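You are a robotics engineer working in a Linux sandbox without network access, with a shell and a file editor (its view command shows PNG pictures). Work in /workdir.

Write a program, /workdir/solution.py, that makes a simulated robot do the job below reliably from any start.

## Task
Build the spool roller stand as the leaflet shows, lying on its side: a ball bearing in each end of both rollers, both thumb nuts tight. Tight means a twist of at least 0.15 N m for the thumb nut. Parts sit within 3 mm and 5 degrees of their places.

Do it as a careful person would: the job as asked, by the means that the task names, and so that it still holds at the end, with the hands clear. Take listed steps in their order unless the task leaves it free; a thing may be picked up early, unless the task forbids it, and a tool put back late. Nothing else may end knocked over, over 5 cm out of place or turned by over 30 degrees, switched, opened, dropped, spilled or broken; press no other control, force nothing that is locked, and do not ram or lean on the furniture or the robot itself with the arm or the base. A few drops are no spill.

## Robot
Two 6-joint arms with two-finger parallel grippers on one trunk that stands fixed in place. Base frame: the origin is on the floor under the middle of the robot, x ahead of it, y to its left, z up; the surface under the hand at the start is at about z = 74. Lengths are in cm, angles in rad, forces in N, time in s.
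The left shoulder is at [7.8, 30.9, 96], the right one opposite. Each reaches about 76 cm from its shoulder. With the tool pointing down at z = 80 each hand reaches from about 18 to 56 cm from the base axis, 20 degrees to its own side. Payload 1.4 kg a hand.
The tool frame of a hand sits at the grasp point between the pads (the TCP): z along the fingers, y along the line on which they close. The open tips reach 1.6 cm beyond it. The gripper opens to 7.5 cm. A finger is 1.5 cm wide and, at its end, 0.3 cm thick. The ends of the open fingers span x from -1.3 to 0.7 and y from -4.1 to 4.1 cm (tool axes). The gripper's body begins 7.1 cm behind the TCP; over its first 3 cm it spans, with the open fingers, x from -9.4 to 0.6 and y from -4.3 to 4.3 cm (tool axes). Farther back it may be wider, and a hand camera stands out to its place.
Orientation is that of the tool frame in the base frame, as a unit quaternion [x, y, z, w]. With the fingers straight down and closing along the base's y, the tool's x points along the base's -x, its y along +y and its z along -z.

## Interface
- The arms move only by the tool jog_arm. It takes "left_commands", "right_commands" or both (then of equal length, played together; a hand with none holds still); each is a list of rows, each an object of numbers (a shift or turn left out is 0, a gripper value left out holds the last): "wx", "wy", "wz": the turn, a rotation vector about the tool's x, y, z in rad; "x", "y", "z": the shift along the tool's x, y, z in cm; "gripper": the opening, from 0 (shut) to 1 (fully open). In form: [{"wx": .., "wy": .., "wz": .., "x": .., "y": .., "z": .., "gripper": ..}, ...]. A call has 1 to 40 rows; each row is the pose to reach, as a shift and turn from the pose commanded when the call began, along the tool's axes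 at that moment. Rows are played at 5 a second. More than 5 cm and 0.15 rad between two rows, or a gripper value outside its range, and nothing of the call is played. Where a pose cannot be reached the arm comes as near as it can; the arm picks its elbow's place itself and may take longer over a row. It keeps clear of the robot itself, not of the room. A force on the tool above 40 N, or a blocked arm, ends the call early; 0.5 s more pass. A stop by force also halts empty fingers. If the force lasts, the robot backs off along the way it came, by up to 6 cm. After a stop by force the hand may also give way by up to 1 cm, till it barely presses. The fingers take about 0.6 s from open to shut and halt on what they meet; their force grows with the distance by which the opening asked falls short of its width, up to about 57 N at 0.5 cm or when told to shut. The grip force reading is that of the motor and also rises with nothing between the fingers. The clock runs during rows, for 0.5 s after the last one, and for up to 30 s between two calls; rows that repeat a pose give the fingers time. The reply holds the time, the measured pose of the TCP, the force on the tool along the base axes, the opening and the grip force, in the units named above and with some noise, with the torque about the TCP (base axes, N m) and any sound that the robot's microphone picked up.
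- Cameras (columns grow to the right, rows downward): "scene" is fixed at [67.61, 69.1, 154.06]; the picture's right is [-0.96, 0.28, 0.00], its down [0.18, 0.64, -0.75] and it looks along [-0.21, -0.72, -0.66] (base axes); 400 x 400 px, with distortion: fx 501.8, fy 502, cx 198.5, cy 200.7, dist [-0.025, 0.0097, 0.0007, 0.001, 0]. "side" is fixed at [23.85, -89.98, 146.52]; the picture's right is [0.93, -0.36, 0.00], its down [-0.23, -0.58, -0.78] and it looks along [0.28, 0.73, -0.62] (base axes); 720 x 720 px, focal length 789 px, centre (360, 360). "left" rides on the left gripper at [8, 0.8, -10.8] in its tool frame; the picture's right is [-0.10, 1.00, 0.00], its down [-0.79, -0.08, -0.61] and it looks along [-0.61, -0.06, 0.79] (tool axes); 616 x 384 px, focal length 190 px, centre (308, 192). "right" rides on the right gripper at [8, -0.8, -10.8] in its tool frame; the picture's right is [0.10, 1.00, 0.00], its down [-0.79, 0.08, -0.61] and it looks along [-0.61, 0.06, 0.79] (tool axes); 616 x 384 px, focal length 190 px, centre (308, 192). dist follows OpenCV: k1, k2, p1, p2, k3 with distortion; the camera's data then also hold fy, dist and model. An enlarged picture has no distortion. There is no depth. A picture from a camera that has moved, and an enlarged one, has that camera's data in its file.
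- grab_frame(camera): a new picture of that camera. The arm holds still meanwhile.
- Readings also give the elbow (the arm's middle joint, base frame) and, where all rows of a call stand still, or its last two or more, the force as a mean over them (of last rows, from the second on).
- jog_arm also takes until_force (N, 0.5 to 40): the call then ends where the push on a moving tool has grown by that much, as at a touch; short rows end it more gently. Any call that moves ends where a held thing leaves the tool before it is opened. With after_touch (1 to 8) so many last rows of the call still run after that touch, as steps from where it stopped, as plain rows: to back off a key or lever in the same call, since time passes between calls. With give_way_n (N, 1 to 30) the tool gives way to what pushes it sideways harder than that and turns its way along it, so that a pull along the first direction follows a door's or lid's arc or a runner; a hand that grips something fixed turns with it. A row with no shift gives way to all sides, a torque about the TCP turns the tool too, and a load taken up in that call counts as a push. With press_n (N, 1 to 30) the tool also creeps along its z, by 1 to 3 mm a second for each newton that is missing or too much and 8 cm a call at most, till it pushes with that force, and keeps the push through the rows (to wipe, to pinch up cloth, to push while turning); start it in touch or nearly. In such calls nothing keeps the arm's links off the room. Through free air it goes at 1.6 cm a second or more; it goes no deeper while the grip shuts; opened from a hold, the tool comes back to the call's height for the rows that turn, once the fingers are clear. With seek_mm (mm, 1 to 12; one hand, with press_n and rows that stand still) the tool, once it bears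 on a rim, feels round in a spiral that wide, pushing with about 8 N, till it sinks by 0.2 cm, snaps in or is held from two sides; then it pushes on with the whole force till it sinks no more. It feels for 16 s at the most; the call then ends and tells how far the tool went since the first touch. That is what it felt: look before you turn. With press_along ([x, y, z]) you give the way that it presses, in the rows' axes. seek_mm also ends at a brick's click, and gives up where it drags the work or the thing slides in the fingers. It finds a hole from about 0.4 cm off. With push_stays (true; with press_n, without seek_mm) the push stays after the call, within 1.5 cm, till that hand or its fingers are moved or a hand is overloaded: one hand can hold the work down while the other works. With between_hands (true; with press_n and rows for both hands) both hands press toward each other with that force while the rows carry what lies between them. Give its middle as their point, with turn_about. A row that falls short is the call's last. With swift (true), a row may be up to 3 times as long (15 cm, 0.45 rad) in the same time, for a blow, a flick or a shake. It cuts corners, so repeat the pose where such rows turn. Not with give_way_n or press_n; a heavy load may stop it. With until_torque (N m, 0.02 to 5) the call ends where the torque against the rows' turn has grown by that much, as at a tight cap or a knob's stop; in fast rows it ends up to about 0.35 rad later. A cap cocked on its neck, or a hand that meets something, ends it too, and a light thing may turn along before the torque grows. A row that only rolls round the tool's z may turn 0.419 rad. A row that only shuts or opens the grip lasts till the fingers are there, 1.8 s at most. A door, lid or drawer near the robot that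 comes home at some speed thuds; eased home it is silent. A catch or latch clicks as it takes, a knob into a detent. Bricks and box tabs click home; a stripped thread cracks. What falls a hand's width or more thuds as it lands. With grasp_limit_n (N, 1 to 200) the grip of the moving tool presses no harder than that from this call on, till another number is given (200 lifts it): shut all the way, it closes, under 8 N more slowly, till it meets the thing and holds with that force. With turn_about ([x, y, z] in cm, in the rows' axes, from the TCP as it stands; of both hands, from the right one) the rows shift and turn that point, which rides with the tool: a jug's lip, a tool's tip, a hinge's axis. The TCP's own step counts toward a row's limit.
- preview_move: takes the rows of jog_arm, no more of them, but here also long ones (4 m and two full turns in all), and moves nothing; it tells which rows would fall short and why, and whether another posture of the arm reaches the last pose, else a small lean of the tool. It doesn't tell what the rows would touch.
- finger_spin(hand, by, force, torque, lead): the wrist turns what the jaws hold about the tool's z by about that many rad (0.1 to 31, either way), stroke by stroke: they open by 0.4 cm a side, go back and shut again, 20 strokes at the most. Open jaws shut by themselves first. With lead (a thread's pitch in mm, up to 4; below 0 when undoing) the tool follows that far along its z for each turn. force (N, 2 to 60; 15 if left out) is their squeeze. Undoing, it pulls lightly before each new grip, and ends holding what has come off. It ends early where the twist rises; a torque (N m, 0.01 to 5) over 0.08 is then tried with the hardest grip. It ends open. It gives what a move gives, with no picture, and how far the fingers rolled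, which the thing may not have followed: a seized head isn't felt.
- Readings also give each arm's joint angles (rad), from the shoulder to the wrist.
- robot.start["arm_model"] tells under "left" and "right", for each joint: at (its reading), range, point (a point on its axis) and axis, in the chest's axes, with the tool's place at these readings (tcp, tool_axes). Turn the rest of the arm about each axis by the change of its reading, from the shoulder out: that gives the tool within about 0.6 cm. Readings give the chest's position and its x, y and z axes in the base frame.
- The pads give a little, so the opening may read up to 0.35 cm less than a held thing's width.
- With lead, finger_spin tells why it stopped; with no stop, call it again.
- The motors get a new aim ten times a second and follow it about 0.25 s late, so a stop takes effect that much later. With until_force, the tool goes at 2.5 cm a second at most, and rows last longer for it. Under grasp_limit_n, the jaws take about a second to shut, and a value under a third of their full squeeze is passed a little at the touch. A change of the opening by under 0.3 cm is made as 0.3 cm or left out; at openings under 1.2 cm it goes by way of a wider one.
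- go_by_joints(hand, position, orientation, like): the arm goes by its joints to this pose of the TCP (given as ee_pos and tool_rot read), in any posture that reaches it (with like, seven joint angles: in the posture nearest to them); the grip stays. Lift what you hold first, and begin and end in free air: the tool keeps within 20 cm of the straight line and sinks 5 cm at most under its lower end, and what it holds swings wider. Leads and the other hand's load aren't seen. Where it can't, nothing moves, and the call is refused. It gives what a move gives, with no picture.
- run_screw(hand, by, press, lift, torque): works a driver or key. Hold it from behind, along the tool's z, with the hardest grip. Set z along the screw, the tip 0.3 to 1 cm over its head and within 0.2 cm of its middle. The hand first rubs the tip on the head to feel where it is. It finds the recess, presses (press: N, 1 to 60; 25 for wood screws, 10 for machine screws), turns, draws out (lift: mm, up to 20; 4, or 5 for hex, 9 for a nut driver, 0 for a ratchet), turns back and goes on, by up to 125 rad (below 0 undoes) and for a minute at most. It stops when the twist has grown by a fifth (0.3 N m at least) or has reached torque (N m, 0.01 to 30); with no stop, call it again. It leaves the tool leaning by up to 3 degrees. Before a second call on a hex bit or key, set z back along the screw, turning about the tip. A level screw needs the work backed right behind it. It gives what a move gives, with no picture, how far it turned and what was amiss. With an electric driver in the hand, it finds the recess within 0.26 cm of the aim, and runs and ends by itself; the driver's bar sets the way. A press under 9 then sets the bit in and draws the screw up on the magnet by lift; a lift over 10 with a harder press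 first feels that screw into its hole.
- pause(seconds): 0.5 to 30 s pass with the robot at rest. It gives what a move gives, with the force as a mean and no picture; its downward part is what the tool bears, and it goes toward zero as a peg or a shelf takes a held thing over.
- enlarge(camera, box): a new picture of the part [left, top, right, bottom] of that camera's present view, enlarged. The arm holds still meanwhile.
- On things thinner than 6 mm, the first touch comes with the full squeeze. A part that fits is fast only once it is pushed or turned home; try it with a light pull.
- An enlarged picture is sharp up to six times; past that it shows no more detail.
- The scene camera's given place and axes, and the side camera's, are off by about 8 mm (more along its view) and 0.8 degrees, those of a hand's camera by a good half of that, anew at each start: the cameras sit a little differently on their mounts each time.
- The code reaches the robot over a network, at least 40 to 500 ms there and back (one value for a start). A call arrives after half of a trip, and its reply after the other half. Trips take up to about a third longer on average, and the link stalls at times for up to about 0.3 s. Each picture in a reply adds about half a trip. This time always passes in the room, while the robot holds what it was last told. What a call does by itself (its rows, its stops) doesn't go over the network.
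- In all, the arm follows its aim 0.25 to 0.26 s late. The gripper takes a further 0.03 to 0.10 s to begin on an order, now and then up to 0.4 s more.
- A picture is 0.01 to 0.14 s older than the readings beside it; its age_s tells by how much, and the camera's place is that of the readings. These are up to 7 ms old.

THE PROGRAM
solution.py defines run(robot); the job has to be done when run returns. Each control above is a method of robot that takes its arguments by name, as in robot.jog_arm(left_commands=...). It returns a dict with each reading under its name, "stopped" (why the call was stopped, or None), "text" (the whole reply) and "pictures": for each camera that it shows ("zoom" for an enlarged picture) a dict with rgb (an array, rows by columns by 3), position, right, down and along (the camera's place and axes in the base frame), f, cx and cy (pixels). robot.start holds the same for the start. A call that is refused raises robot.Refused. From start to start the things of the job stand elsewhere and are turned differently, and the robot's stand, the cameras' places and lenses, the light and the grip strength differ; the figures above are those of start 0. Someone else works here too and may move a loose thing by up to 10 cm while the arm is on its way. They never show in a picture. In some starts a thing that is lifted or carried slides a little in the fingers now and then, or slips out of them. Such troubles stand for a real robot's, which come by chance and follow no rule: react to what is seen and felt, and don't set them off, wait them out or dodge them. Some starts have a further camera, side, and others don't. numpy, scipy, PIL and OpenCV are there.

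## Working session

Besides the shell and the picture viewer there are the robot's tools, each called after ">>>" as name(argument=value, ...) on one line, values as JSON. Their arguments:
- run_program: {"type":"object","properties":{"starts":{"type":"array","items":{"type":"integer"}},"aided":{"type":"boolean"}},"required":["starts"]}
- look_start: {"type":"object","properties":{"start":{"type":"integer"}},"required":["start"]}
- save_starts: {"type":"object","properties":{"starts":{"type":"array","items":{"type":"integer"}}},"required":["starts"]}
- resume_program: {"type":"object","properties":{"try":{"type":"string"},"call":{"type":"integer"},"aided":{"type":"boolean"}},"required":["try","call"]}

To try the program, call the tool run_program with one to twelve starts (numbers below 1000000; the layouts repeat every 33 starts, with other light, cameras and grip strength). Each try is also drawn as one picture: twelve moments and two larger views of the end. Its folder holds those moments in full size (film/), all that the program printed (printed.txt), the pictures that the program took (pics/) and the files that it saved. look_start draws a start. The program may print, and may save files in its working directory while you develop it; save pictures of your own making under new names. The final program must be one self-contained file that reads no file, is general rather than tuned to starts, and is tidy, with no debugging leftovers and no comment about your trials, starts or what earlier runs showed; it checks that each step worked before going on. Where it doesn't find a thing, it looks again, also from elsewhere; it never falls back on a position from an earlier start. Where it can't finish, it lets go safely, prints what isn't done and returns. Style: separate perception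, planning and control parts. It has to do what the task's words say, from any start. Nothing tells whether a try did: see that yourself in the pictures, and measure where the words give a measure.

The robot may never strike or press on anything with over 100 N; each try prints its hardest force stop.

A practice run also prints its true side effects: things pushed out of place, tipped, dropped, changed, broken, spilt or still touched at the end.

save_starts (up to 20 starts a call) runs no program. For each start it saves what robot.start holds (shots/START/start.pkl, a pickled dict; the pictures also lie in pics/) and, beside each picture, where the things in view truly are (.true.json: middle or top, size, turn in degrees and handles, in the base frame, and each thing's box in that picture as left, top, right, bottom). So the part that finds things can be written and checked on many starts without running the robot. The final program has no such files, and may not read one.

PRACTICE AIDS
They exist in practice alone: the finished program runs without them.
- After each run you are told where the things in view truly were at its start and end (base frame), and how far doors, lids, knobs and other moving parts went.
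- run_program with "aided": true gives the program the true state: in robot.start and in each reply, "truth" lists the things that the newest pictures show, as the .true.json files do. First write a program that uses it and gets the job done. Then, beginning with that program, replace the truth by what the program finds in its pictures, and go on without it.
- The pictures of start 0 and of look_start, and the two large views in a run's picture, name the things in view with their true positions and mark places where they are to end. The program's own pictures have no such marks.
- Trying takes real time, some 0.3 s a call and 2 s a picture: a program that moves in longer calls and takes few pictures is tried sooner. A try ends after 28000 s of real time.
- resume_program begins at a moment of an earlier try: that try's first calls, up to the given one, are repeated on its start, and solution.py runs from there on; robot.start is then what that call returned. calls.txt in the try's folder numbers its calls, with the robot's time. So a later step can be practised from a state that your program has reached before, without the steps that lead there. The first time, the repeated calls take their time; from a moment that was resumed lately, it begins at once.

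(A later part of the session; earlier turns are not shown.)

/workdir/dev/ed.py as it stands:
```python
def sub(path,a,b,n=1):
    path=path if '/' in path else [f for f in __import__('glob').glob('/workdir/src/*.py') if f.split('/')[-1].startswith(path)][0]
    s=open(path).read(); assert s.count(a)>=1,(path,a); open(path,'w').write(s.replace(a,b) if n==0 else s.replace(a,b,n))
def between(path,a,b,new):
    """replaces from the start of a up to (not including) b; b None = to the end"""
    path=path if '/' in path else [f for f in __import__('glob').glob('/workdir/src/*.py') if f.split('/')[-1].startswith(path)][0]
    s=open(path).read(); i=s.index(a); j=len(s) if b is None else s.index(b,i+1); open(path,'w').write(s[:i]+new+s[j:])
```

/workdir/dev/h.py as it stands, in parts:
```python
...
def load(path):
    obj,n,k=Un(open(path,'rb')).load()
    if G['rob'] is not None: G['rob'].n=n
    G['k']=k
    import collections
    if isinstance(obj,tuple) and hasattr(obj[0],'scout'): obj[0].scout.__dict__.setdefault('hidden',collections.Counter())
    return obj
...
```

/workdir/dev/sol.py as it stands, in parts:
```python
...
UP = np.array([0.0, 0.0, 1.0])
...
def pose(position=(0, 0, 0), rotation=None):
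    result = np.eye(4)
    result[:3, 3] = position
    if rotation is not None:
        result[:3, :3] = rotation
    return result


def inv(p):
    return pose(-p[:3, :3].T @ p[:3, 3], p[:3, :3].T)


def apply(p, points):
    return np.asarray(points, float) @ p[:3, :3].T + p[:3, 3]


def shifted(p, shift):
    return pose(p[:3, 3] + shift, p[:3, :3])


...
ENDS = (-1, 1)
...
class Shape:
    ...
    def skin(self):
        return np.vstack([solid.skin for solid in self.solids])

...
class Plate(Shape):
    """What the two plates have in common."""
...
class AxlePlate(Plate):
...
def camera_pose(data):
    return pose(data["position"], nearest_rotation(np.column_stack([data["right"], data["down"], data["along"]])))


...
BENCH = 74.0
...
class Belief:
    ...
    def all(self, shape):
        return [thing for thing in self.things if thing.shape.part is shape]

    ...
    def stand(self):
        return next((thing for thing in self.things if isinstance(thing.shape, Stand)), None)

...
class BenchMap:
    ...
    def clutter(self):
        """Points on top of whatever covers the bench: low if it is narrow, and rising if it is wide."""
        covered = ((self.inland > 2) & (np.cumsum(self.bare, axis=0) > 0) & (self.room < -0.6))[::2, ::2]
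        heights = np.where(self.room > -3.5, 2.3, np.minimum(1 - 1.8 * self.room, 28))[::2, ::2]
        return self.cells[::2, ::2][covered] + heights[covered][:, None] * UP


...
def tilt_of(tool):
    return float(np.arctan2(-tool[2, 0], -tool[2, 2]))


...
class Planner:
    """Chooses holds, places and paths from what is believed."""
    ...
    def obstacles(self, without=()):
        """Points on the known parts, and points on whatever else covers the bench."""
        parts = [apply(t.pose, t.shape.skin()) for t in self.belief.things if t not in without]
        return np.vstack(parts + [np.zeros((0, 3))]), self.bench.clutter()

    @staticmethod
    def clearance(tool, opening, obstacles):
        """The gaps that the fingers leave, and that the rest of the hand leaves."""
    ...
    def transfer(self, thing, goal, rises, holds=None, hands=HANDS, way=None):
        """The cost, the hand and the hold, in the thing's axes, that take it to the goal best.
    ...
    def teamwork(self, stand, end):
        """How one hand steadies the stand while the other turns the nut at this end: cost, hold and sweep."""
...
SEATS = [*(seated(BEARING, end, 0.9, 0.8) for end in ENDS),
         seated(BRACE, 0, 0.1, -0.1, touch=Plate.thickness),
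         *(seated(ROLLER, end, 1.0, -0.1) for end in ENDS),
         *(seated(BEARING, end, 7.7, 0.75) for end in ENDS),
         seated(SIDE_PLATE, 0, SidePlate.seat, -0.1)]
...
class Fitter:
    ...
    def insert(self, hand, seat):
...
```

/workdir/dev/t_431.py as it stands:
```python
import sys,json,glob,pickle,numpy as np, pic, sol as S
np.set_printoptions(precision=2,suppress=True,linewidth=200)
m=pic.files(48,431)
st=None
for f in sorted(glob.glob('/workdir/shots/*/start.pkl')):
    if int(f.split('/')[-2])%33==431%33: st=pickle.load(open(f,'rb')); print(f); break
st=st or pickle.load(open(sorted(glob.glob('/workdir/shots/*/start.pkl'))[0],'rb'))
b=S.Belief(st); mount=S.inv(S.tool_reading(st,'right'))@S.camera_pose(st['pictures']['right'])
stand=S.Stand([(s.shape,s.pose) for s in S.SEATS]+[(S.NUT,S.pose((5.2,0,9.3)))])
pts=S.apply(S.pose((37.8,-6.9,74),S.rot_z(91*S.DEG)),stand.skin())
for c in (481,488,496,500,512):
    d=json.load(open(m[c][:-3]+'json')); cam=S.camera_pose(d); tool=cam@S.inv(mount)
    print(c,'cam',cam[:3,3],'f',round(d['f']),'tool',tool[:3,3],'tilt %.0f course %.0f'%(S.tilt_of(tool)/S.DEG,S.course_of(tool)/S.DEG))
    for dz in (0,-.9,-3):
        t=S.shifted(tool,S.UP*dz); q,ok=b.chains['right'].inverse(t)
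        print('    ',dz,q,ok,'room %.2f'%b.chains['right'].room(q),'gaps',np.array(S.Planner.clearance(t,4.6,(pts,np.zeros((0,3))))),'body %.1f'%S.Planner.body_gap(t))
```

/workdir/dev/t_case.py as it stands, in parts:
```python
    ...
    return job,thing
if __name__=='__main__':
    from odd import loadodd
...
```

```bash
cd /workdir; cat src/j_fitter.py; cat src/l_job.py
```

```text
# ======================================================================================
# The job: taking a part and fitting it
# ======================================================================================

GRIP_DOUBT = doubt_of(0.3, 0.04, 0.3, 0.01, 0.1, 0.01)
SLIP_DOUBT = doubt_of(0.9, 0.12, 0.9, 0.08, 0.3, 0.08)


@dataclass
class Seat:
    """Where a part belongs on the stand, and how far above that it first touches and is let go."""
    shape: Shape
    pose: np.ndarray
    entry: float
    release: float

    @property
    def span(self):
        """How far from the part's middle its fit is decided."""
        return {SIDE_PLATE: Plate.pitch, BRACE: Brace.tab_width / 2}.get(self.shape, 0.0)

    @property
    def tolerance(self):
        return 0.07 if self.span else 0.085

    @property
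    def slack(self):
        """How far above its height of release the part may stay."""
        return 0.7 if self.shape is BEARING else 0.4

    @property
    def rises(self):
        return 0, self.entry - self.release + 2.5

    def goal(self, stand):
        return stand.pose @ shifted(self.pose, UP * self.release)


def seated(shape, end, height, release, touch=AxlePlate.height):
    return Seat(shape, pose((end * Plate.pitch, 0, height)), touch - height, release)


SEATS = [*(seated(BEARING, end, 0.9, 0.8) for end in ENDS),
         seated(BRACE, 0, 0.1, -0.1, touch=Plate.thickness),
         *(seated(ROLLER, end, 1.0, -0.1) for end in ENDS),
         *(seated(BEARING, end, 7.7, 0.75) for end in ENDS),
         seated(SIDE_PLATE, 0, SidePlate.seat, -0.1)]


def gripped(in_hand, hold):
    """Flat pads centre a part between them and take its roll away."""
    in_hand = inv(hold.swing) @ in_hand
    contact = apply(hold.tool @ hold.swing, FINGERTIPS)
    axis = in_hand[:3, 2]
    rotation = turn_between(axis, axis * [1, 0, 1]) @ in_hand[:3, :3]
    return pose(apply(in_hand, contact) * [1, 0, 1] - rotation @ contact, rotation)


class Fitter:
    """Takes parts and puts them on the stand."""

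    def __init__(self, cell, scout):
        self.cell, self.belief, self.planner, self.scout = cell, cell.belief, cell.planner, scout
        self.settled = None           # the pose in which the stand was set out
        self.seat = SEATS[0]          # the seat that is being filled
        self.gap = 0.0                # how far above that seat its part was seen last

    def pick(self, hand, thing, hold, way=None):
        cell = self.cell
        cell.park(OTHER[hand])
        self.planner.tried.append((hand, thing.pose @ hold.tool))
        cell.reach_for(hand, thing, hold, max(thing.shape.height + 3.2 - hold.tool[2, 3], 2.5))
        if cell.arms[hand].support > 7:
            raise Trouble(f"a finger has come down on something beside the {thing.shape.name}")
        in_hand = gripped(inv(cell.tool(hand)) @ thing.pose, hold)
        if not cell.shut(hand, hold.width):
            if hold.askew and cell.arms[hand].width > hold.width:
                self.draw_nearer(hand, thing)
            raise Trouble(f"the fingers missed the {thing.shape.name}")
        self.planner.tried.clear()
        self.belief.loads[hand] = Load(thing.shape.part, in_hand @ hold.part, cell.arms[hand].width, way)
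        self.belief.remove(thing)
        cell.rise(hand, 3.0)
        self.belief.arm_pushed(hand)
        self.locate_load(hand)

    def draw_nearer(self, hand, thing):
        """Pulls a far part that has jammed askew in the fingers to where it can be taken more squarely."""
        shift = -3.0 * radial(self.belief.chains[hand].bearing(thing.place))
        self.cell.slide(hand, shifted(self.cell.tool(hand), shift), 0.4)
        self.belief.put(thing, shifted(thing.pose, shift), 1.0, 0.15, 0.1)
        self.cell.withdraw(hand)
        self.cell.locate(hand, thing, 0, 0)

    def locate_load(self, hand, picture=None):
        eye = self.cell.eyes[hand]
        if not (eye.locate_load(GRIP_DOUBT, picture) or eye.locate_load(SLIP_DOUBT)):
            raise Slipped(f"the {self.belief.loads[hand].shape.name} does not show in the fingers")

    def set_down(self, hand, spots):
        """Puts the load on the bench, in the first of these poses that the hand reaches, or else in a free spot."""
        cell, load = self.cell, self.belief.loads[hand]
        way, goal = self.planner.landing(hand, spots)
        cell.park(OTHER[hand])
        cell.come_down(hand, shifted(goal, 2 * UP) @ inv(load.pose))
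        with contextlib.suppress(Slipped):
            self.locate_load(hand)
        cell.nudge(hand, shifted(goal, UP) @ inv(load.pose))
        cell.rise(hand, goal[2, 3] - 0.25 - (cell.tool(hand) @ load.pose)[2, 3], 0.2)
        where = upright(cell.tool(hand) @ load.pose @ inv(way.settled.inner))
        cell.let_go(hand)
        doubt = (0.3, 0.05) if way.settled is way else (0.8, 0.15)
        thing = self.belief.add(way.settled, shifted(where, UP * (BENCH - where[2, 3])), *doubt)
        cell.withdraw(hand)
        cell.locate(hand, thing, 0, 0)

    def put_aside(self, hand):
        if self.belief.loads[hand]:
            self.set_down(hand, [])

    def settle_stand(self):
        """Stands the axle plate up, and brings it to where both hands can work on it, unless it is there."""
        if self.belief.holder_of(Stand):
            self.set_down(self.belief.holder_of(Stand), self.planner.work_spots())
        for _ in range(3):
            if not self.belief.stand:
                self.scout.provide(AXLE_PLATE)
            if not self.belief.stand:
                self.relay(self.belief.all(AXLE_PLATE),
                           lambda thing: self.planner.transfer(thing, thing.pose, (0,), stand_holds(AXLE_PLATE)))
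        stand = self.belief.stand
        if not stand:
            raise Trouble("the axle plate does not stand up")
        if self.settled is None or norm(difference(self.settled, stand.pose) * [1, 1, 0, 0, 0, 10]) > 3:
            spots, free = self.planner.work_spots(), [hand for hand in HANDS if not self.belief.loads[hand]]
            for spot in spots:
                _, hand, hold = self.planner.transfer(stand, spot, (0, 2), stand_holds(stand.shape), free)
                if hand:
                    self.pick(hand, stand, hold)
                    self.set_down(hand, [spot] + spots)
                    break
        self.settled = self.belief.stand.pose

    def fetch(self, shape, plan):
        """Takes up the handiest upright part of this shape, by the plan that each gives; tells which hand has it."""
        for _ in range(5):
            self.scout.provide(shape)
            things = list(filter(self.planner.in_the_way, self.belief.all(shape))) or self.belief.all(shape)
            options = [(*plan(thing), thing) for thing in things if thing.shape is shape]
            _, hand, hold, thing = min(options, key=lambda option: option[0], default=(*NO_PLAN, None))
            if hand:
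                self.pick(hand, thing, hold)
                return hand
            self.relay(things, plan)
        raise Trouble(f"no hand can bring a {shape.name} to the stand")

    def relay(self, things, plan):
        """Rights one of these parts, or moves it to where the plan works; if none can be moved, the stand has to make way."""
        for thing in things:
            for way in (thing.shape.then, thing.shape) if thing.shape in FALLEN else (thing.shape,):
                for spot in self.planner.free_spots(way, (thing.place + (self.belief.stand or thing).place) / 2):
                    _, hand, hold = self.planner.transfer(thing, spot, (0, 2), way=way)
                    if hand and self.leads_on(Thing(way.settled, spot), plan):
                        self.pick(hand, thing, hold, way)
                        return self.set_down(hand, [spot])
        self.settled = None
        raise Trouble(f"no hand can take the {things[0].shape.name}")

    def leads_on(self, thing, plan):
        """Whether a hand could go on with a part that has been put down like this."""
        if thing.shape not in FALLEN:
            return bool(plan(thing)[1])
        goals = [thing.pose @ pose(rotation=rot_z(turn * DEG)) for turn in range(0, 360, 60)]
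        return any(self.planner.transfer(thing, goal, (0, 2), way=thing.shape.then)[1] for goal in goals)

    def fit(self, seat):
        self.seat = seat
        if not self.belief.stand.shape.has(seat.shape, seat.pose):
            self.confirm(self.place(seat), seat)
        for press in (0.15, 0.45, 0.75):
            if seat.shape is BEARING and self.gap > 0.25:
                self.confirm(self.tamp(seat, press), seat)
        if self.gap > 0.3:
            raise Trouble(f"the {seat.shape.name} stands proud of its seat")

    def place(self, seat):
        """Fetches a part, puts it in its seat and lets go; tells which hand did."""
        stand = self.belief.stand
        hand = self.belief.holder_of(type(seat.shape)) or self.fetch(
            seat.shape, lambda thing: self.planner.transfer(thing, seat.goal(stand), seat.rises))
        goal = self.planner.best_goal(hand, seat.shape, [seat.goal(stand)], seat.rises)
        if goal is None:
            self.put_aside(hand)
            raise Trouble(f"the {seat.shape.name} cannot be fitted as it was held")
        local = inv(stand.pose) @ goal
        seat = replace(seat, pose=pose(seat.pose[:3, 3], local[:3, :3]), release=local[2, 3] - seat.pose[2, 3])
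        self.cell.park(OTHER[hand])
        self.insert(hand, seat)
        self.belief.lose(seat.shape, goal)
        self.cell.let_go(hand)
        self.cell.rise(hand, 1.5)
        return hand

    def tamp(self, seat, press):
        """Pushes a bearing home with fingertips that straddle the axle and aim so far too low; tells which hand did."""
        cell, stand = self.cell, self.belief.stand
        bearing = Thing(BEARING, stand.pose @ seat.pose)
        _, hand, hold = self.planner.transfer(bearing, bearing.pose, (0,), TAMPING_HOLDS)
        if not hand:
            raise Trouble("no hand can push the bearing home")
        cell.park(OTHER[hand])
        cell.reach_for(hand, stand, replace(hold, tool=seat.pose @ hold.tool), AxlePlate.height - seat.pose[2, 3] + 0.4)
        cell.rise(hand, -0.5 - press, 0.15)
        self.belief.arm_pushed(hand)
        cell.rise(hand, 1.8)
        cell.arms[hand].grip(*[2 * Bearing.radius + 1.2] * 3)
        return hand

    def confirm(self, hand, seat):
        if not self.shows_in_seat(hand, seat):
            raise Missing(f"the {seat.shape.name} does not show in its seat")

    def shows_in_seat(self, hand, seat):
        """Looks whether the part is in its seat, or a bearing has stuck a little above; the belief follows the answer."""
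        eye, stand, shape = self.cell.eyes[hand], self.belief.stand, seat.shape
        stand.shape = stand.shape.plus(shape, seat.pose)
        self.belief.loosen(stand, 0.15, 0.02)
        pictures = [eye.close_up(stand), eye.snap(apply(stand.pose @ seat.pose, shape.skin()))]
        if self.cell.finds(hand, stand, pictures):
            for rise in (0, 0.35, 0.7) if shape is BEARING else (0,):
                step = eye.part_on_stand(shape, shifted(seat.pose, UP * rise), pictures[1])
                if step is not None and abs(step[2]) < 0.3:
                    self.gap = rise + step[2]
                    return True
        stand.shape = stand.shape.without(shape, seat.pose)
        return False

    def inspect(self):
        """Looks from several sides whether a part that was lost near its seat is in it."""
        seat = self.seat
        place = (self.belief.stand.pose @ seat.pose)[:3, 3]
        if self.belief.lacking(seat.shape) > 0 and norm(self.belief.last_seen[seat.shape][:2] - place[:2]) < 6:
            for eye, _ in self.scout.around(place + UP * seat.shape.height / 2):
                if self.shows_in_seat(eye.hand, seat):
                    return

    def measure(self, hand, seat, shift=0.0):
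        """Looks at the part in the fingers, and at the stand, which may have been pushed by about so much."""
        eye, load, stand = self.cell.eyes[hand], self.belief.loads[hand], self.belief.stand
        near = np.vstack([apply(self.cell.tool(hand) @ load.pose, load.shape.skin()),
                          apply(stand.pose @ seat.pose, UP * (seat.entry - 1.5))])
        self.belief.loosen(stand, shift, shift / 10)
        pictures = [eye.close_up(stand), eye.snap(near, 0.8)]
        self.locate_load(hand, pictures[1])
        self.cell.locate(hand, stand, 0, 0, pictures)

    def offset(self, hand, seat):
        return difference(self.belief.stand.pose @ seat.pose, self.cell.tool(hand) @ self.belief.loads[hand].pose)

    def above(self, hand, seat, rise):
        return self.belief.stand.pose @ shifted(seat.pose, UP * rise) @ inv(self.belief.loads[hand].pose)

    def miss(self, hand, seat):
        """How far the part's worst point is beside its way down."""
        offset = self.offset(hand, seat)
        return np.hypot(offset[0], abs(offset[1]) + abs(offset[5]) * seat.span)

    def approach(self, hand, seat):
        """Brings the part over its seat, by way of a place from which the side plate does not hide the stand."""
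        self.belief.loosen(self.belief.stand, 0.2, 0.02)
        if seat.shape is SIDE_PLATE:
            target = self.above(hand, seat, seat.entry + 2.0)
            ahead, aside = unit(target[:3, :2].T * [1, 1, 0]) * [[-1], [1]]
            views = np.array([shifted(target, ahead * a + aside * b) for a in (0, 2, 4) for b in (-8, -6.5, 6.5, 8)])
            costs = 0.1 * self.planner.reach_costs(hand, views, (0,)) + 0.01 * np.linalg.norm(views - target, axis=(1, 2))
            costs -= [self.cell.eyes[hand].share_in_view(self.belief.stand, view) for view in views]
            self.cell.travel(hand, views[costs.argmin()])
            self.measure(hand, seat)
        self.cell.travel(hand, self.above(hand, seat, seat.entry + 1.5))
        self.measure(hand, seat)

    def line_up(self, hand, seat):
        """Corrects the hand till the part is over its seat, and gets less strict if that takes long."""
        for count in range(1, 10):
            point = self.belief.loads[hand].pose[:3, 3]
            self.cell.nudge(hand, self.above(hand, seat, seat.entry + 0.4), point, max(1 / count, 0.25))
            self.measure(hand, seat)
            if self.miss(hand, seat) < seat.tolerance * max(1, (count + 1) / 5 if seat.span else count / 6):
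                return
        raise Trouble(f"the {seat.shape.name} does not come to rest over its seat")

    def level_reached(self, hand, seat):
        """How high over its seat the part is; a push bends the arm in ways that only a look shows."""
        self.belief.arm_pushed(hand)
        with contextlib.suppress(Missing):
            self.measure(hand, seat, 0.1)
        return self.offset(hand, seat)[2]

    def aimed_anew(self, hand, seat):
        """A part that rests on the axle's tip is at a known height, which tells how far its look errs along the view."""
        tool, stand = self.cell.tool(hand), self.belief.stand
        ray = unit(apply(tool, self.belief.loads[hand].pose[:3, 3]) - apply(tool, Belief.CAMERA_AT)) @ stand.pose[:3, :3]
        error = (self.offset(hand, seat)[2] - seat.entry + 0.05) / min(ray[2], -0.4)
        return replace(seat, pose=shifted(seat.pose, ray * np.clip(0.8 * error, -0.2, 0.2)))

    def insert(self, hand, seat):
        self.approach(hand, seat)
        for _ in range(3):
            self.line_up(hand, seat)
            plunge = Plunge(self.cell, hand, self.offset(hand, seat)[2])
            inside = max(seat.entry - 0.75, seat.release)
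            plunge.to(inside, 0.14)
            if self.level_reached(hand, seat) < inside + 0.4:
                if inside - seat.release > 2:
                    plunge.to(seat.release + 1.2, 0.5)
                for overdrive in (0, 0.3, 0.6):
                    plunge.to(seat.release - overdrive, 0.14)
                    if self.level_reached(hand, seat) < seat.release + seat.slack:
                        return
            elif not seat.span:
                seat = self.aimed_anew(hand, seat)
            plunge.to(seat.entry + 1.3, 0.4)
            self.measure(hand, seat, 0.2)
        raise Trouble(f"the {seat.shape.name} does not go in")


# ======================================================================================
# The job: the steps of the leaflet
# ======================================================================================

class Job:
    PATIENCE = 10                 # how many mishaps a step may have; a search in vain counts as five

    def __init__(self, robot):
        self.cell = Cell(robot)
        self.belief = self.cell.belief
        self.scout = Scout(self.cell)
        self.fitter = Fitter(self.cell, self.scout)
        self.spinner = Spinner(self.cell, self.fitter)
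        self.mishaps = (Trouble, robot.Refused, ValueError, cv2.error)

    def steps(self):
        yield "finding the parts", self.scout.survey
        yield "setting out the axle plate", self.set_out
        for seat in SEATS:
            yield f"fitting a {seat.shape.name}", functools.partial(self.fitter.fit, seat)
        for end in ENDS:
            yield "fastening a thumb nut", functools.partial(self.spinner.fasten, end)

    def set_out(self):
        self.scout.restock()
        self.fitter.settle_stand()

    def attempt(self, step):
        """Does a step; after a mishap it takes stock and tries again."""
        patience = self.PATIENCE
        for count in itertools.count():
            try:
                if count:
                    self.recover(regrasp=count % 3 == 0)
                return step()
            except self.mishaps as mishap:
                patience -= 5 if isinstance(mishap, Lost) else 1
                if patience <= 0:
                    raise

    def recover(self, regrasp):
        self.with_both_hands(self.cell.withdraw, self.cell.park)
        if not self.scout.surveyed:
            return
        self.belief.doubt_arms()
        if self.belief.stand:
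            self.fitter.inspect()
            self.scout.find_stand()
        self.set_out()
        for hand, load in self.belief.loads.items():
            if load and (regrasp or load.way):
                self.fitter.put_aside(hand)

    def with_both_hands(self, *moves):
        """Makes each move with each hand, as far as it goes."""
        for move, hand in itertools.product(moves, HANDS):
            with contextlib.suppress(*self.mishaps):
                move(hand)

    def clear_hands(self):
        """Puts down whatever the hands still hold, and takes them away from the work."""
        self.with_both_hands(self.cell.withdraw, self.fitter.put_aside, self.cell.park)

    def build(self):
        steps = list(self.steps())
        for index, (_, step) in enumerate(steps):
            try:
                self.attempt(step)
            except self.mishaps as mishap:
                print(f"Stopped because {mishap}. Not done: {', '.join(name for name, _ in steps[index:])}.")
                break
        self.clear_hands()


def run(robot):
    Job(robot).build()
```

```bash
cd /workdir/dev; cat > t_431b.py <<'E'
exec(open('t_431.py').read().split('for c in')[0])
d=json.load(open(m[500][:-3]+'json')); cam=S.camera_pose(d); tool=cam@S.inv(mount)
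print(len(pts))
sh=np.vstack([pts-k*S.UP for k in (0,1.5,3,4.5)]); sh=sh[sh[:,2]>S.BENCH-0.1]; print(len(sh))
for dz in np.arange(2,-6.6,-0.5):
    t=S.shifted(tool,S.UP*dz)
    print(dz,t[2,3].round(1),np.array(S.Planner.clearance(t,4.6,(pts,np.zeros((0,3))))),np.array(S.Planner.clearance(t,4.6,(sh,np.zeros((0,3))))))
E
python3 t_431b.py; sed -n '/^class Solid/,/^class Shape/p' ../src/b_shapes.py | head -150; cat ../src/h_cell.py
```

```text
/workdir/shots/2/start.pkl
2453
7030
2.0 83.3 [0.61 2.18] [0.61 2.18]
1.5 82.8 [0.12 1.87] [0.12 1.87]
1.0 82.3 [-0.13  1.49] [-0.13  1.49]
0.5 81.8 [-0.17  1.24] [-0.17  1.24]
0.0 81.3 [-0.36  1.17] [-0.36  1.17]
-0.5 80.8 [-0.65  1.04] [-0.65  1.04]
-1.0 80.3 [-0.79  0.58] [-0.79  0.58]
-1.5 79.8 [-0.81  0.24] [-0.81  0.24]
-2.0 79.3 [-0.84 -0.11] [-0.84 -0.11]
-2.5 78.8 [-0.67 -0.57] [-0.79 -0.57]
-3.0 78.3 [-0.47 -0.69] [-0.81 -0.69]
-3.5 77.8 [-0.24 -0.72] [-0.84 -0.72]
-4.0 77.3 [-0.01 -0.74] [-0.79 -0.74]
-4.5 76.8 [ 0.22 -0.77] [-0.81 -0.77]
-5.0 76.3 [ 0.45 -0.79] [-0.84 -0.79]
-5.5 75.8 [ 0.   -0.82] [ 0.   -0.82]
-6.0 75.3 [ 0.   -0.84] [ 0.   -0.84]
-6.5 74.8 [ 0.   -0.87] [ 0.   -0.87]


# ======================================================================================
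# Control: both hands together
# ======================================================================================

class Cell:
    """Both hands with their eyes, and the small moves that every step is made of."""

    def __init__(self, robot):
        self.belief = Belief(robot.start)
        self.bench = BenchMap()
        self.planner = Planner(self.belief, self.bench)
        self.arms = {hand: Arm(robot, hand, self.belief) for hand in HANDS}
        self.eyes = {hand: Eye(robot, hand, self.belief) for hand in HANDS}
        for hand, arm in self.arms.items():
            arm.partner = self.arms[OTHER[hand]]

    def tool(self, hand):
        return self.belief.tool(hand)

    def travel(self, hand, target, opening=KEEP):
        """Goes to a pose over all the parts; the fingers take the opening once they are clear."""
        aloft = self.planner.lifted(hand, target)[2, 3] < target[2, 3] + 0.1
        for _ in range(3):
            rise, rest = self.planner.route(hand, target)
            if self.arms[hand].arrive(np.vstack([rise, rest]), [KEEP] * (len(rise) + 1) + [opening], aloft=aloft):
                return
        raise Trouble(f"the {hand} arm did not get to its place")

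    def nudge(self, hand, target, point=FINGERTIPS, gain=1.0):
        if not self.arms[hand].arrive(self.planner.correction(hand, target, point), gain=gain):
            raise Trouble(f"the {hand} arm was held up")

    def slide(self, hand, target, step=1.0, start=None):
        arm = self.arms[hand]
        return arm.follow(self.planner.line(hand, target, step, start), arm.lag)

    def rise(self, hand, height, step=0.5):
        self.slide(hand, shifted(self.tool(hand), UP * height), step)

    def shut(self, hand, width):
        """Closes the fingers; tells whether they have met something that wide."""
        self.arms[hand].grip(*[width + 0.2] * 2, *[0] * 4)
        return self.grips(hand, width)

    def grips(self, hand, width):
        return -0.45 < self.arms[hand].width - width < 0.25

    def let_go(self, hand):
        arm = self.arms[hand]
        self.belief.loads[hand] = None
        arm.grip(*[arm.width + 0.5] * 4, *[arm.width + 1.2] * 2)
        self.belief.arm_pushed(hand)

    def withdraw(self, hand):
        """Frees the fingers of anything but a load, and raises the hand above the parts."""
        if self.arms[hand].squeezing and not self.belief.loads[hand]:
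            self.let_go(hand)
        self.slide(hand, self.planner.lifted(hand, self.tool(hand)), 1.0)

    def park(self, hand):
        """Takes the hand out of the other one's way; a load stays well over the bench."""
        side = SIDES[hand]
        place = pose((25, side * 46, 97), tool_rotation(side * 30 * DEG, 10 * DEG))
        if self.belief.loads[hand]:
            tilt = np.clip(tilt_of(self.tool(hand)), 0, 40 * DEG)
            place = self.planner.lifted(hand, pose((42, side * 38, BENCH), tool_rotation(0, tilt)))
        if norm(self.tool(hand)[:3, 3] - place[:3, 3]) > 4:
            self.travel(hand, place)

    def look_from(self, hand, view):
        """A wide picture from this pose of the tool."""
        self.park(OTHER[hand])
        view = self.planner.lifted(hand, view)
        if norm(difference(self.tool(hand), view)) > 1.5:
            self.travel(hand, view)
        return self.eyes[hand].snap()

    def finds(self, hand, thing, pictures=None):
        """Looks at a thing, and once more if it does not show at first."""
        if self.eyes[hand].locate(thing, pictures):
            return True
        self.belief.arm_pushed(hand)
        self.belief.loosen(thing, 0.5, 0.08)
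        return self.eyes[hand].locate(thing)

    def locate(self, hand, thing, shift, turn, pictures=None):
        """Looks at a thing that may have moved by about so much; a loose part that has gone is forgotten."""
        self.belief.loosen(thing, shift, turn)
        if not self.finds(hand, thing, pictures):
            self.forget(thing)
            raise Missing(f"the {thing.shape.name} is not where it was")

    def forget(self, thing):
        if thing is not self.belief.stand:
            self.belief.remove(thing)
            self.belief.lose(thing.shape, thing.pose)

    def review(self, hand, picture, near):
        """Forgets the loose parts around a place that are no longer there; tells whether all still are."""
        around = [thing for thing in self.belief.things if thing is not self.belief.stand
                  and norm(thing.place[:2] - near[:2]) < 20 and self.eyes[hand].share_in_view(thing) > 0.8]
        gone = [thing for thing in around if not self.finds(hand, thing, [picture])]
        for thing in gone:
            self.forget(thing)
        return not gone

    def come_down(self, hand, target, opening=KEEP):
        """Travels to a pose over the bench, after a look whether anything around there has been moved."""
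        self.travel(hand, self.planner.lifted(hand, target), opening)
        if not self.review(hand, self.eyes[hand].snap(), target[:3, 3]):
            raise Missing("a part is not where it was")
        self.travel(hand, target)

    def reach_for(self, hand, thing, hold, rise):
        """Brings the open fingers down around a thing, looking at it on the way."""
        self.come_down(hand, shifted(thing.pose @ hold.tool, UP * rise), hold.opening)
        self.locate(hand, thing, 0.2, 0.02)
        self.nudge(hand, shifted(thing.pose @ hold.tool, UP * (rise - 0.9)))
        self.rise(hand, (thing.pose @ hold.tool)[2, 3] - self.tool(hand)[2, 3])
        self.locate(hand, thing, 0.05, 0.01)


class Plunge:
    """Moves a hand along the vertical through its present pose, which has the given level."""

    def __init__(self, cell, hand, level):
        self.cell, self.hand, self.level = cell, hand, level
        self.zero = shifted(cell.tool(hand), -UP * level)

    def to(self, level, step):
        if level != self.level:
            self.cell.slide(self.hand, shifted(self.zero, UP * level), step, shifted(self.zero, UP * self.level))
            self.level = level
```

```bash
cd /workdir/dev; python3 - <<'E'
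import sys; sys.path.insert(0,'/workdir/dev')
from ed import sub
sub('f_','''        """Points on the known parts, and points on whatever else covers the bench."""
        parts = [apply(t.pose, t.shape.skin()) for t in self.belief.things if t not in without]
        return np.vstack(parts + [np.zeros((0, 3))]), self.bench.clutter()
''','''        """Points on the known parts and, since a hand comes from above, beneath them; and points on all other clutter."""
        layers = [apply(thing.pose, thing.shape.skin()) - UP * drop for thing in self.belief.things if thing not in without
                  for drop in np.arange(0, thing.shape.height, 2.5)]
        parts = np.vstack(layers + [np.zeros((0, 3))])
        return parts[parts[:, 2] > BENCH - 0.5], self.bench.clutter()
''')
E
cat build.py; ls /workdir/runs | tail -40; ls /workdir/runs/047_start414 /workdir/runs/046_start414; cat h.py | head -80
```

```text
import glob,sys
txt=''.join(open(f).read() for f in sorted(glob.glob('/workdir/src/*.py')))
open('/workdir/dev/sol.py','w').write(txt)
if len(sys.argv)>1: open('/workdir/solution.py','w').write(txt)
042_start383
042_start384
042_start385
043_start376
044_start379
045_start376
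046_start412
046_start413
046_start414
046_start415
046_start416
046_start417
046_start418
046_start419
046_start420
046_start421
046_start422
046_start423
047_start330
047_start412
047_start414
047_start417
047_start424
047_start425
047_start426
047_start427
047_start428
047_start429
048_start430
048_start431
048_start432
048_start433
048_start434
048_start435
048_start436
048_start437
048_start438
048_start439
048_start440
048_start441
/workdir/runs/046_start414:
calls.txt
ck_00.pkl
ck_01.pkl
ck_02.pkl
ck_03.pkl
ck_04.pkl
ck_05.pkl
ck_06.pkl
ck_07.pkl
ck_08.pkl
ck_09.pkl
ck_10.pkl
ck_11.pkl
ck_end.pkl
f
film
film.png
log.txt
pics
printed.txt
solution.py

/workdir/runs/047_start414:
calls.txt
ck_00.pkl
ck_01.pkl
ck_02.pkl
ck_end.pkl
f
film
film.png
log.txt
pics
printed.txt
solution.py
"""dev harness: overlays, logging, checkpoints, repl"""
import sys,os,time,pickle,traceback,glob,io,contextlib
import numpy as np, cv2
import sol as S
np.set_printoptions(precision=2,suppress=True,linewidth=200)
class Rob:
    def __init__(s,r): s.r=r; s.start=r.start; s.n=0; s.t=0; s.truth={}; s.last=None; s.note(r.start)
    def note(s,rep):
        s.t=rep.get('t',s.t); s.last=rep
        if rep.get('truth'):
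            s.tr=rep['truth']
            for t in s.tr:
                old=s.truth.setdefault(t['name'],[]); c=np.array(t['centre'])
                if t['foot_top_z'][0]<75.7 and not any(S.norm(c-o)<1.2 for o in old):
                    old.append(c)
                    if s.n: print(f"   NEW [{s.n}] {t['name']} {t['centre']} y{t['yaw']:.0f} t{t['tilt']}")
    def __getattr__(s,k):
        f=getattr(s.r,k)
        if k=='Refused' or not callable(f): return f
        def g(**kw):
            s.n+=1; rep=f(**kw); s.note(rep)
            odd=[l for l in rep['text'].split('\n') if l.strip() and not l.startswith(('stops so far','stopped in','left_','right_','chest','t:','left joints allow','right joints allow','truth'))]
            if k not in('enlarge','grab_frame') and (odd or G.get('text')): print(f'   [{s.n}] {k}:',' | '.join(odd) if not G.get('text') else rep['text'].replace('\n',' | '))
            if rep.get('stopped'): print(f'   [{s.n}] {k} STOPPED:',rep['stopped'])
            return rep
        return g
G=dict(rob=None,k=0,save=True)
def base(pic):
    return np.clip(pic.rgb*165,0,255).astype(np.uint8)[...,::-1].copy()
def draw(im,pic,shape,where,blockers=(),col=None):
    m=S.measure_edges(shape,where,pic,0.05,blockers)
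    if m is None: return im
    px=S.outline_in(pic,shape,where,blockers).pixels
    for o,f,p in zip(m[0],m[1],px):
        c=col or ((0,255,0) if f and abs(o)<max(1,.4*m[-1][0]) else (255,0,255))
        cv2.circle(im,tuple(int(v) for v in np.round(p)),1,c,-1)
    return im
def pack(P): return dict(rgb=np.clip(P.rgb*150+.5,0,255).astype(np.uint8),pose=P.pose,f=P.f,centre=P.centre,blockers=P.blockers)
def unpack(d):
    p=d['pose']; P=S.Picture(dict(rgb=d['rgb'],position=p[:3,3],right=p[:3,0],down=p[:3,1],along=p[:3,2],f=d['f'],cx=d['centre'][0]+.5,cy=d['centre'][1]+.5),np.ones(3)/150)
    P.blockers=d['blockers']; return P
def loadfit(path):
    shape,pics,guess,doubt,blockers,F=Un(open(path,'rb')).load()
    return shape,[unpack(d) for d in pics],guess,doubt,blockers,F
_find=S.find_shape
def find(shape,pics,guess,doubt,blockers=(),*a,**k):
    F=_find(shape,pics,guess,doubt,blockers,*a,**k)
    rob=G['rob']; G['k']+=1
    d=S.difference(guess,F.pose)
    if G.get('verbose',True): print(f"   fit {G['k']:3d} [{rob.n}] {shape.name[:10]:10s} {F.matched.sum():3d}/{len(F.matched):3d} at {F.pose[:3,3]} d {d[:3]} {d[3:]/S.DEG} sd {np.sqrt(np.diag(doubt))[:3]}")
    if G.get('dump') and (G['dump']=='all' or not F.good(shape.evidence)):
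        os.makedirs('f',exist_ok=True)
        with open(f"f/{G['k']:03d}.pkl",'wb') as f: Pk(f).dump((shape,[pack(P) for P in pics],guess,doubt,blockers,F))
    if G['save'] is True or (G['save']=='bad' and not F.good(0.7)):
        os.makedirs('f',exist_ok=True)
        for j,P in enumerate(pics):
            if P.f<200 and not G.get('wide'): continue
            cv2.imwrite(f"f/{G['k']:03d}{'_%d'%j if j else ''}_{shape.name.split()[0]}.jpg",draw(base(P),P,shape,F.pose,blockers))
    return F
S.find_shape=find
def wrap_robot(robot):
    G['rob']=Rob(robot); return G['rob']
class Pk(pickle.Pickler):
    def persistent_id(s,o):
        if isinstance(o,Rob): return 'rob'
        for k in ('PLATE','SIDE_PLATE','AXLE_PLATE','BEARING','ROLLER','BRACE','NUT','LYING_ROLLER','LYING_BRACE','EDGEWISE_BRACE','EDGEWISE_BEARING','EDGEWISE_NUT','FLIPPED_NUT','LYING_STAND'):
            if o is getattr(S,k): return k
class Un(pickle.Unpickler):
    def find_class(s,m,n):
        if n=='Refused': return G['rob'].Refused if G['rob'] else ZeroDivisionError
        return super().find_class(m,n)
    def persistent_load(s,k): return G['rob'] if k=='rob' else getattr(S,k)
def save(obj,name):
    with open(f'ck_{name}.pkl','wb') as f: Pk(f).dump((obj,G['rob'].n,G['k']))
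    print(f"== checkpoint {name} call {G['rob'].n} t={G['rob'].t} cpu={time.process_time():.0f}")
def load(path):
    obj,n,k=Un(open(path,'rb')).load()
    if G['rob'] is not None: G['rob'].n=n
    G['k']=k
    import collections
```

```bash
cd /workdir/dev; python3 build.py; cat > t_shadow.py <<'E'
import h as H, sol as S, numpy as np, glob, time, sys, os
from multiprocessing import Pool
new=S.Planner.obstacles
def old(self,without=()):
    parts=[S.apply(t.pose,t.shape.skin()) for t in self.belief.things if t not in without]
    return np.vstack(parts+[np.zeros((0,3))]), self.bench.clutter()
def one(path):
    out=[]
    try: job,k=H.load(path)
    except Exception as e: return path,'load %r'%e
    k=int(path[-6:-4]); b=job.belief; P=job.cell.planner
    if not hasattr(P,'tried'): P.tried=[]
    for f in (old,new):
        S.Planner.obstacles=f; t0=time.time(); r=[]
        try:
            if 1<=k<=8:
                seat=S.SEATS[k-1]
                o=[(*P.transfer(t,seat.goal(b.stand),seat.rises),t) for t in b.all(seat.shape)]
                c,hand,hold,t=min(o,key=lambda o:o[0]); r=[seat.shape.name,round(c,2),hand,tuple((t.pose@hold.tool)[:3,3].round(1)),round(S.tilt_of(t.pose@hold.tool)/S.DEG)]
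            elif k in (9,10):
                end=S.ENDS[k-9]
                c,hold,sw=P.teamwork(b.stand.pose,end); r=['team',round(c,2),round(S.tilt_of(hold.tool)/S.DEG),sw.hand,round(sw.tilt/S.DEG),round(sw.span/S.DEG)]
                goal=b.stand.pose@S.pose((end*S.Plate.pitch,0,S.AxlePlate.height))
                o=[(*P.transfer(t,goal,(0,2.5),hands=(sw.hand,)),t) for t in b.all(S.NUT)]
                c,hand,hold,t=min(o,key=lambda o:o[0]); r+=[round(c,2),hand]
        except Exception as e: r=[repr(e)]
        out.append((r,time.time()-t0))
    return path,out
if __name__=='__main__':
    print(S.Planner.obstacles.__doc__)
    fs=sorted(f for f in glob.glob('/workdir/runs/04[6]_start*/ck_[01][0-9].pkl') if 1<=int(f[-6:-4])<=10)
    print(len(fs)); same=0; T=np.zeros(2)
    with Pool(os.cpu_count()) as p:
        for path,o in p.imap(one,fs):
            if isinstance(o,str): print(path,o); continue
            T+=[o[0][1],o[1][1]]
            if o[0][0]==o[1][0]: same+=1; 
            if o[0][0]!=o[1][0] or 'Error' in str(o[0][0]): print(path[14:],o[0][0],'->',o[1][0])
    print('same',same,'times',T)
E
nproc; sed -n 80,140p h.py | grep -n "save(" ; timeout 500 python3 t_shadow.py
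```

```text
2
Points on the known parts and, since a hand comes from above, beneath them; and points on all other clutter.
120
046_start418/ck_01.pkl ['AttributeError("\'NoneType\' object has no attribute \'tool\'")'] -> ['AttributeError("\'NoneType\' object has no attribute \'tool\'")']
same 120 times [164.55 192.  ]
```

```bash
cd /workdir; python3 dev/build.py x; python3 -m pyflakes solution.py 2>&1 | head; python3 -c "import ast;ast.parse(open('solution.py').read())"; diff solution.py dev/final_v1.py; cp solution.py dev/final_v2.py; grep -nE "open\(|pickle|truth|import " solution.py
```

```text
python3.13: No module named pyflakes
1606,1610c1606,1608
<         """Points on the known parts and, since a hand comes from above, beneath them; and points on all other clutter."""
<         layers = [apply(thing.pose, thing.shape.skin()) - UP * drop for thing in self.belief.things if thing not in without
<                   for drop in np.arange(0, thing.shape.height, 2.5)]
<         parts = np.vstack(layers + [np.zeros((0, 3))])
<         return parts[parts[:, 2] > BENCH - 0.5], self.bench.clutter()
---
>         """Points on the known parts, and points on whatever else covers the bench."""
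>         parts = [apply(t.pose, t.shape.skin()) for t in self.belief.things if t not in without]
>         return np.vstack(parts + [np.zeros((0, 3))]), self.bench.clutter()
6:import collections
7:import contextlib
8:import functools
9:import itertools
10:from dataclasses import dataclass, field, replace
12:import cv2
13:import numpy as np
14:from scipy.linalg import block_diag
15:from scipy.spatial import ConvexHull
16:from scipy.spatial.distance import cdist
17:from scipy.spatial.transform import Rotation
18:from scipy.stats import siegelslopes
1253:    """Whether a nut that has been fitted as upright is in truth flipped; its outline is much the same."""
```

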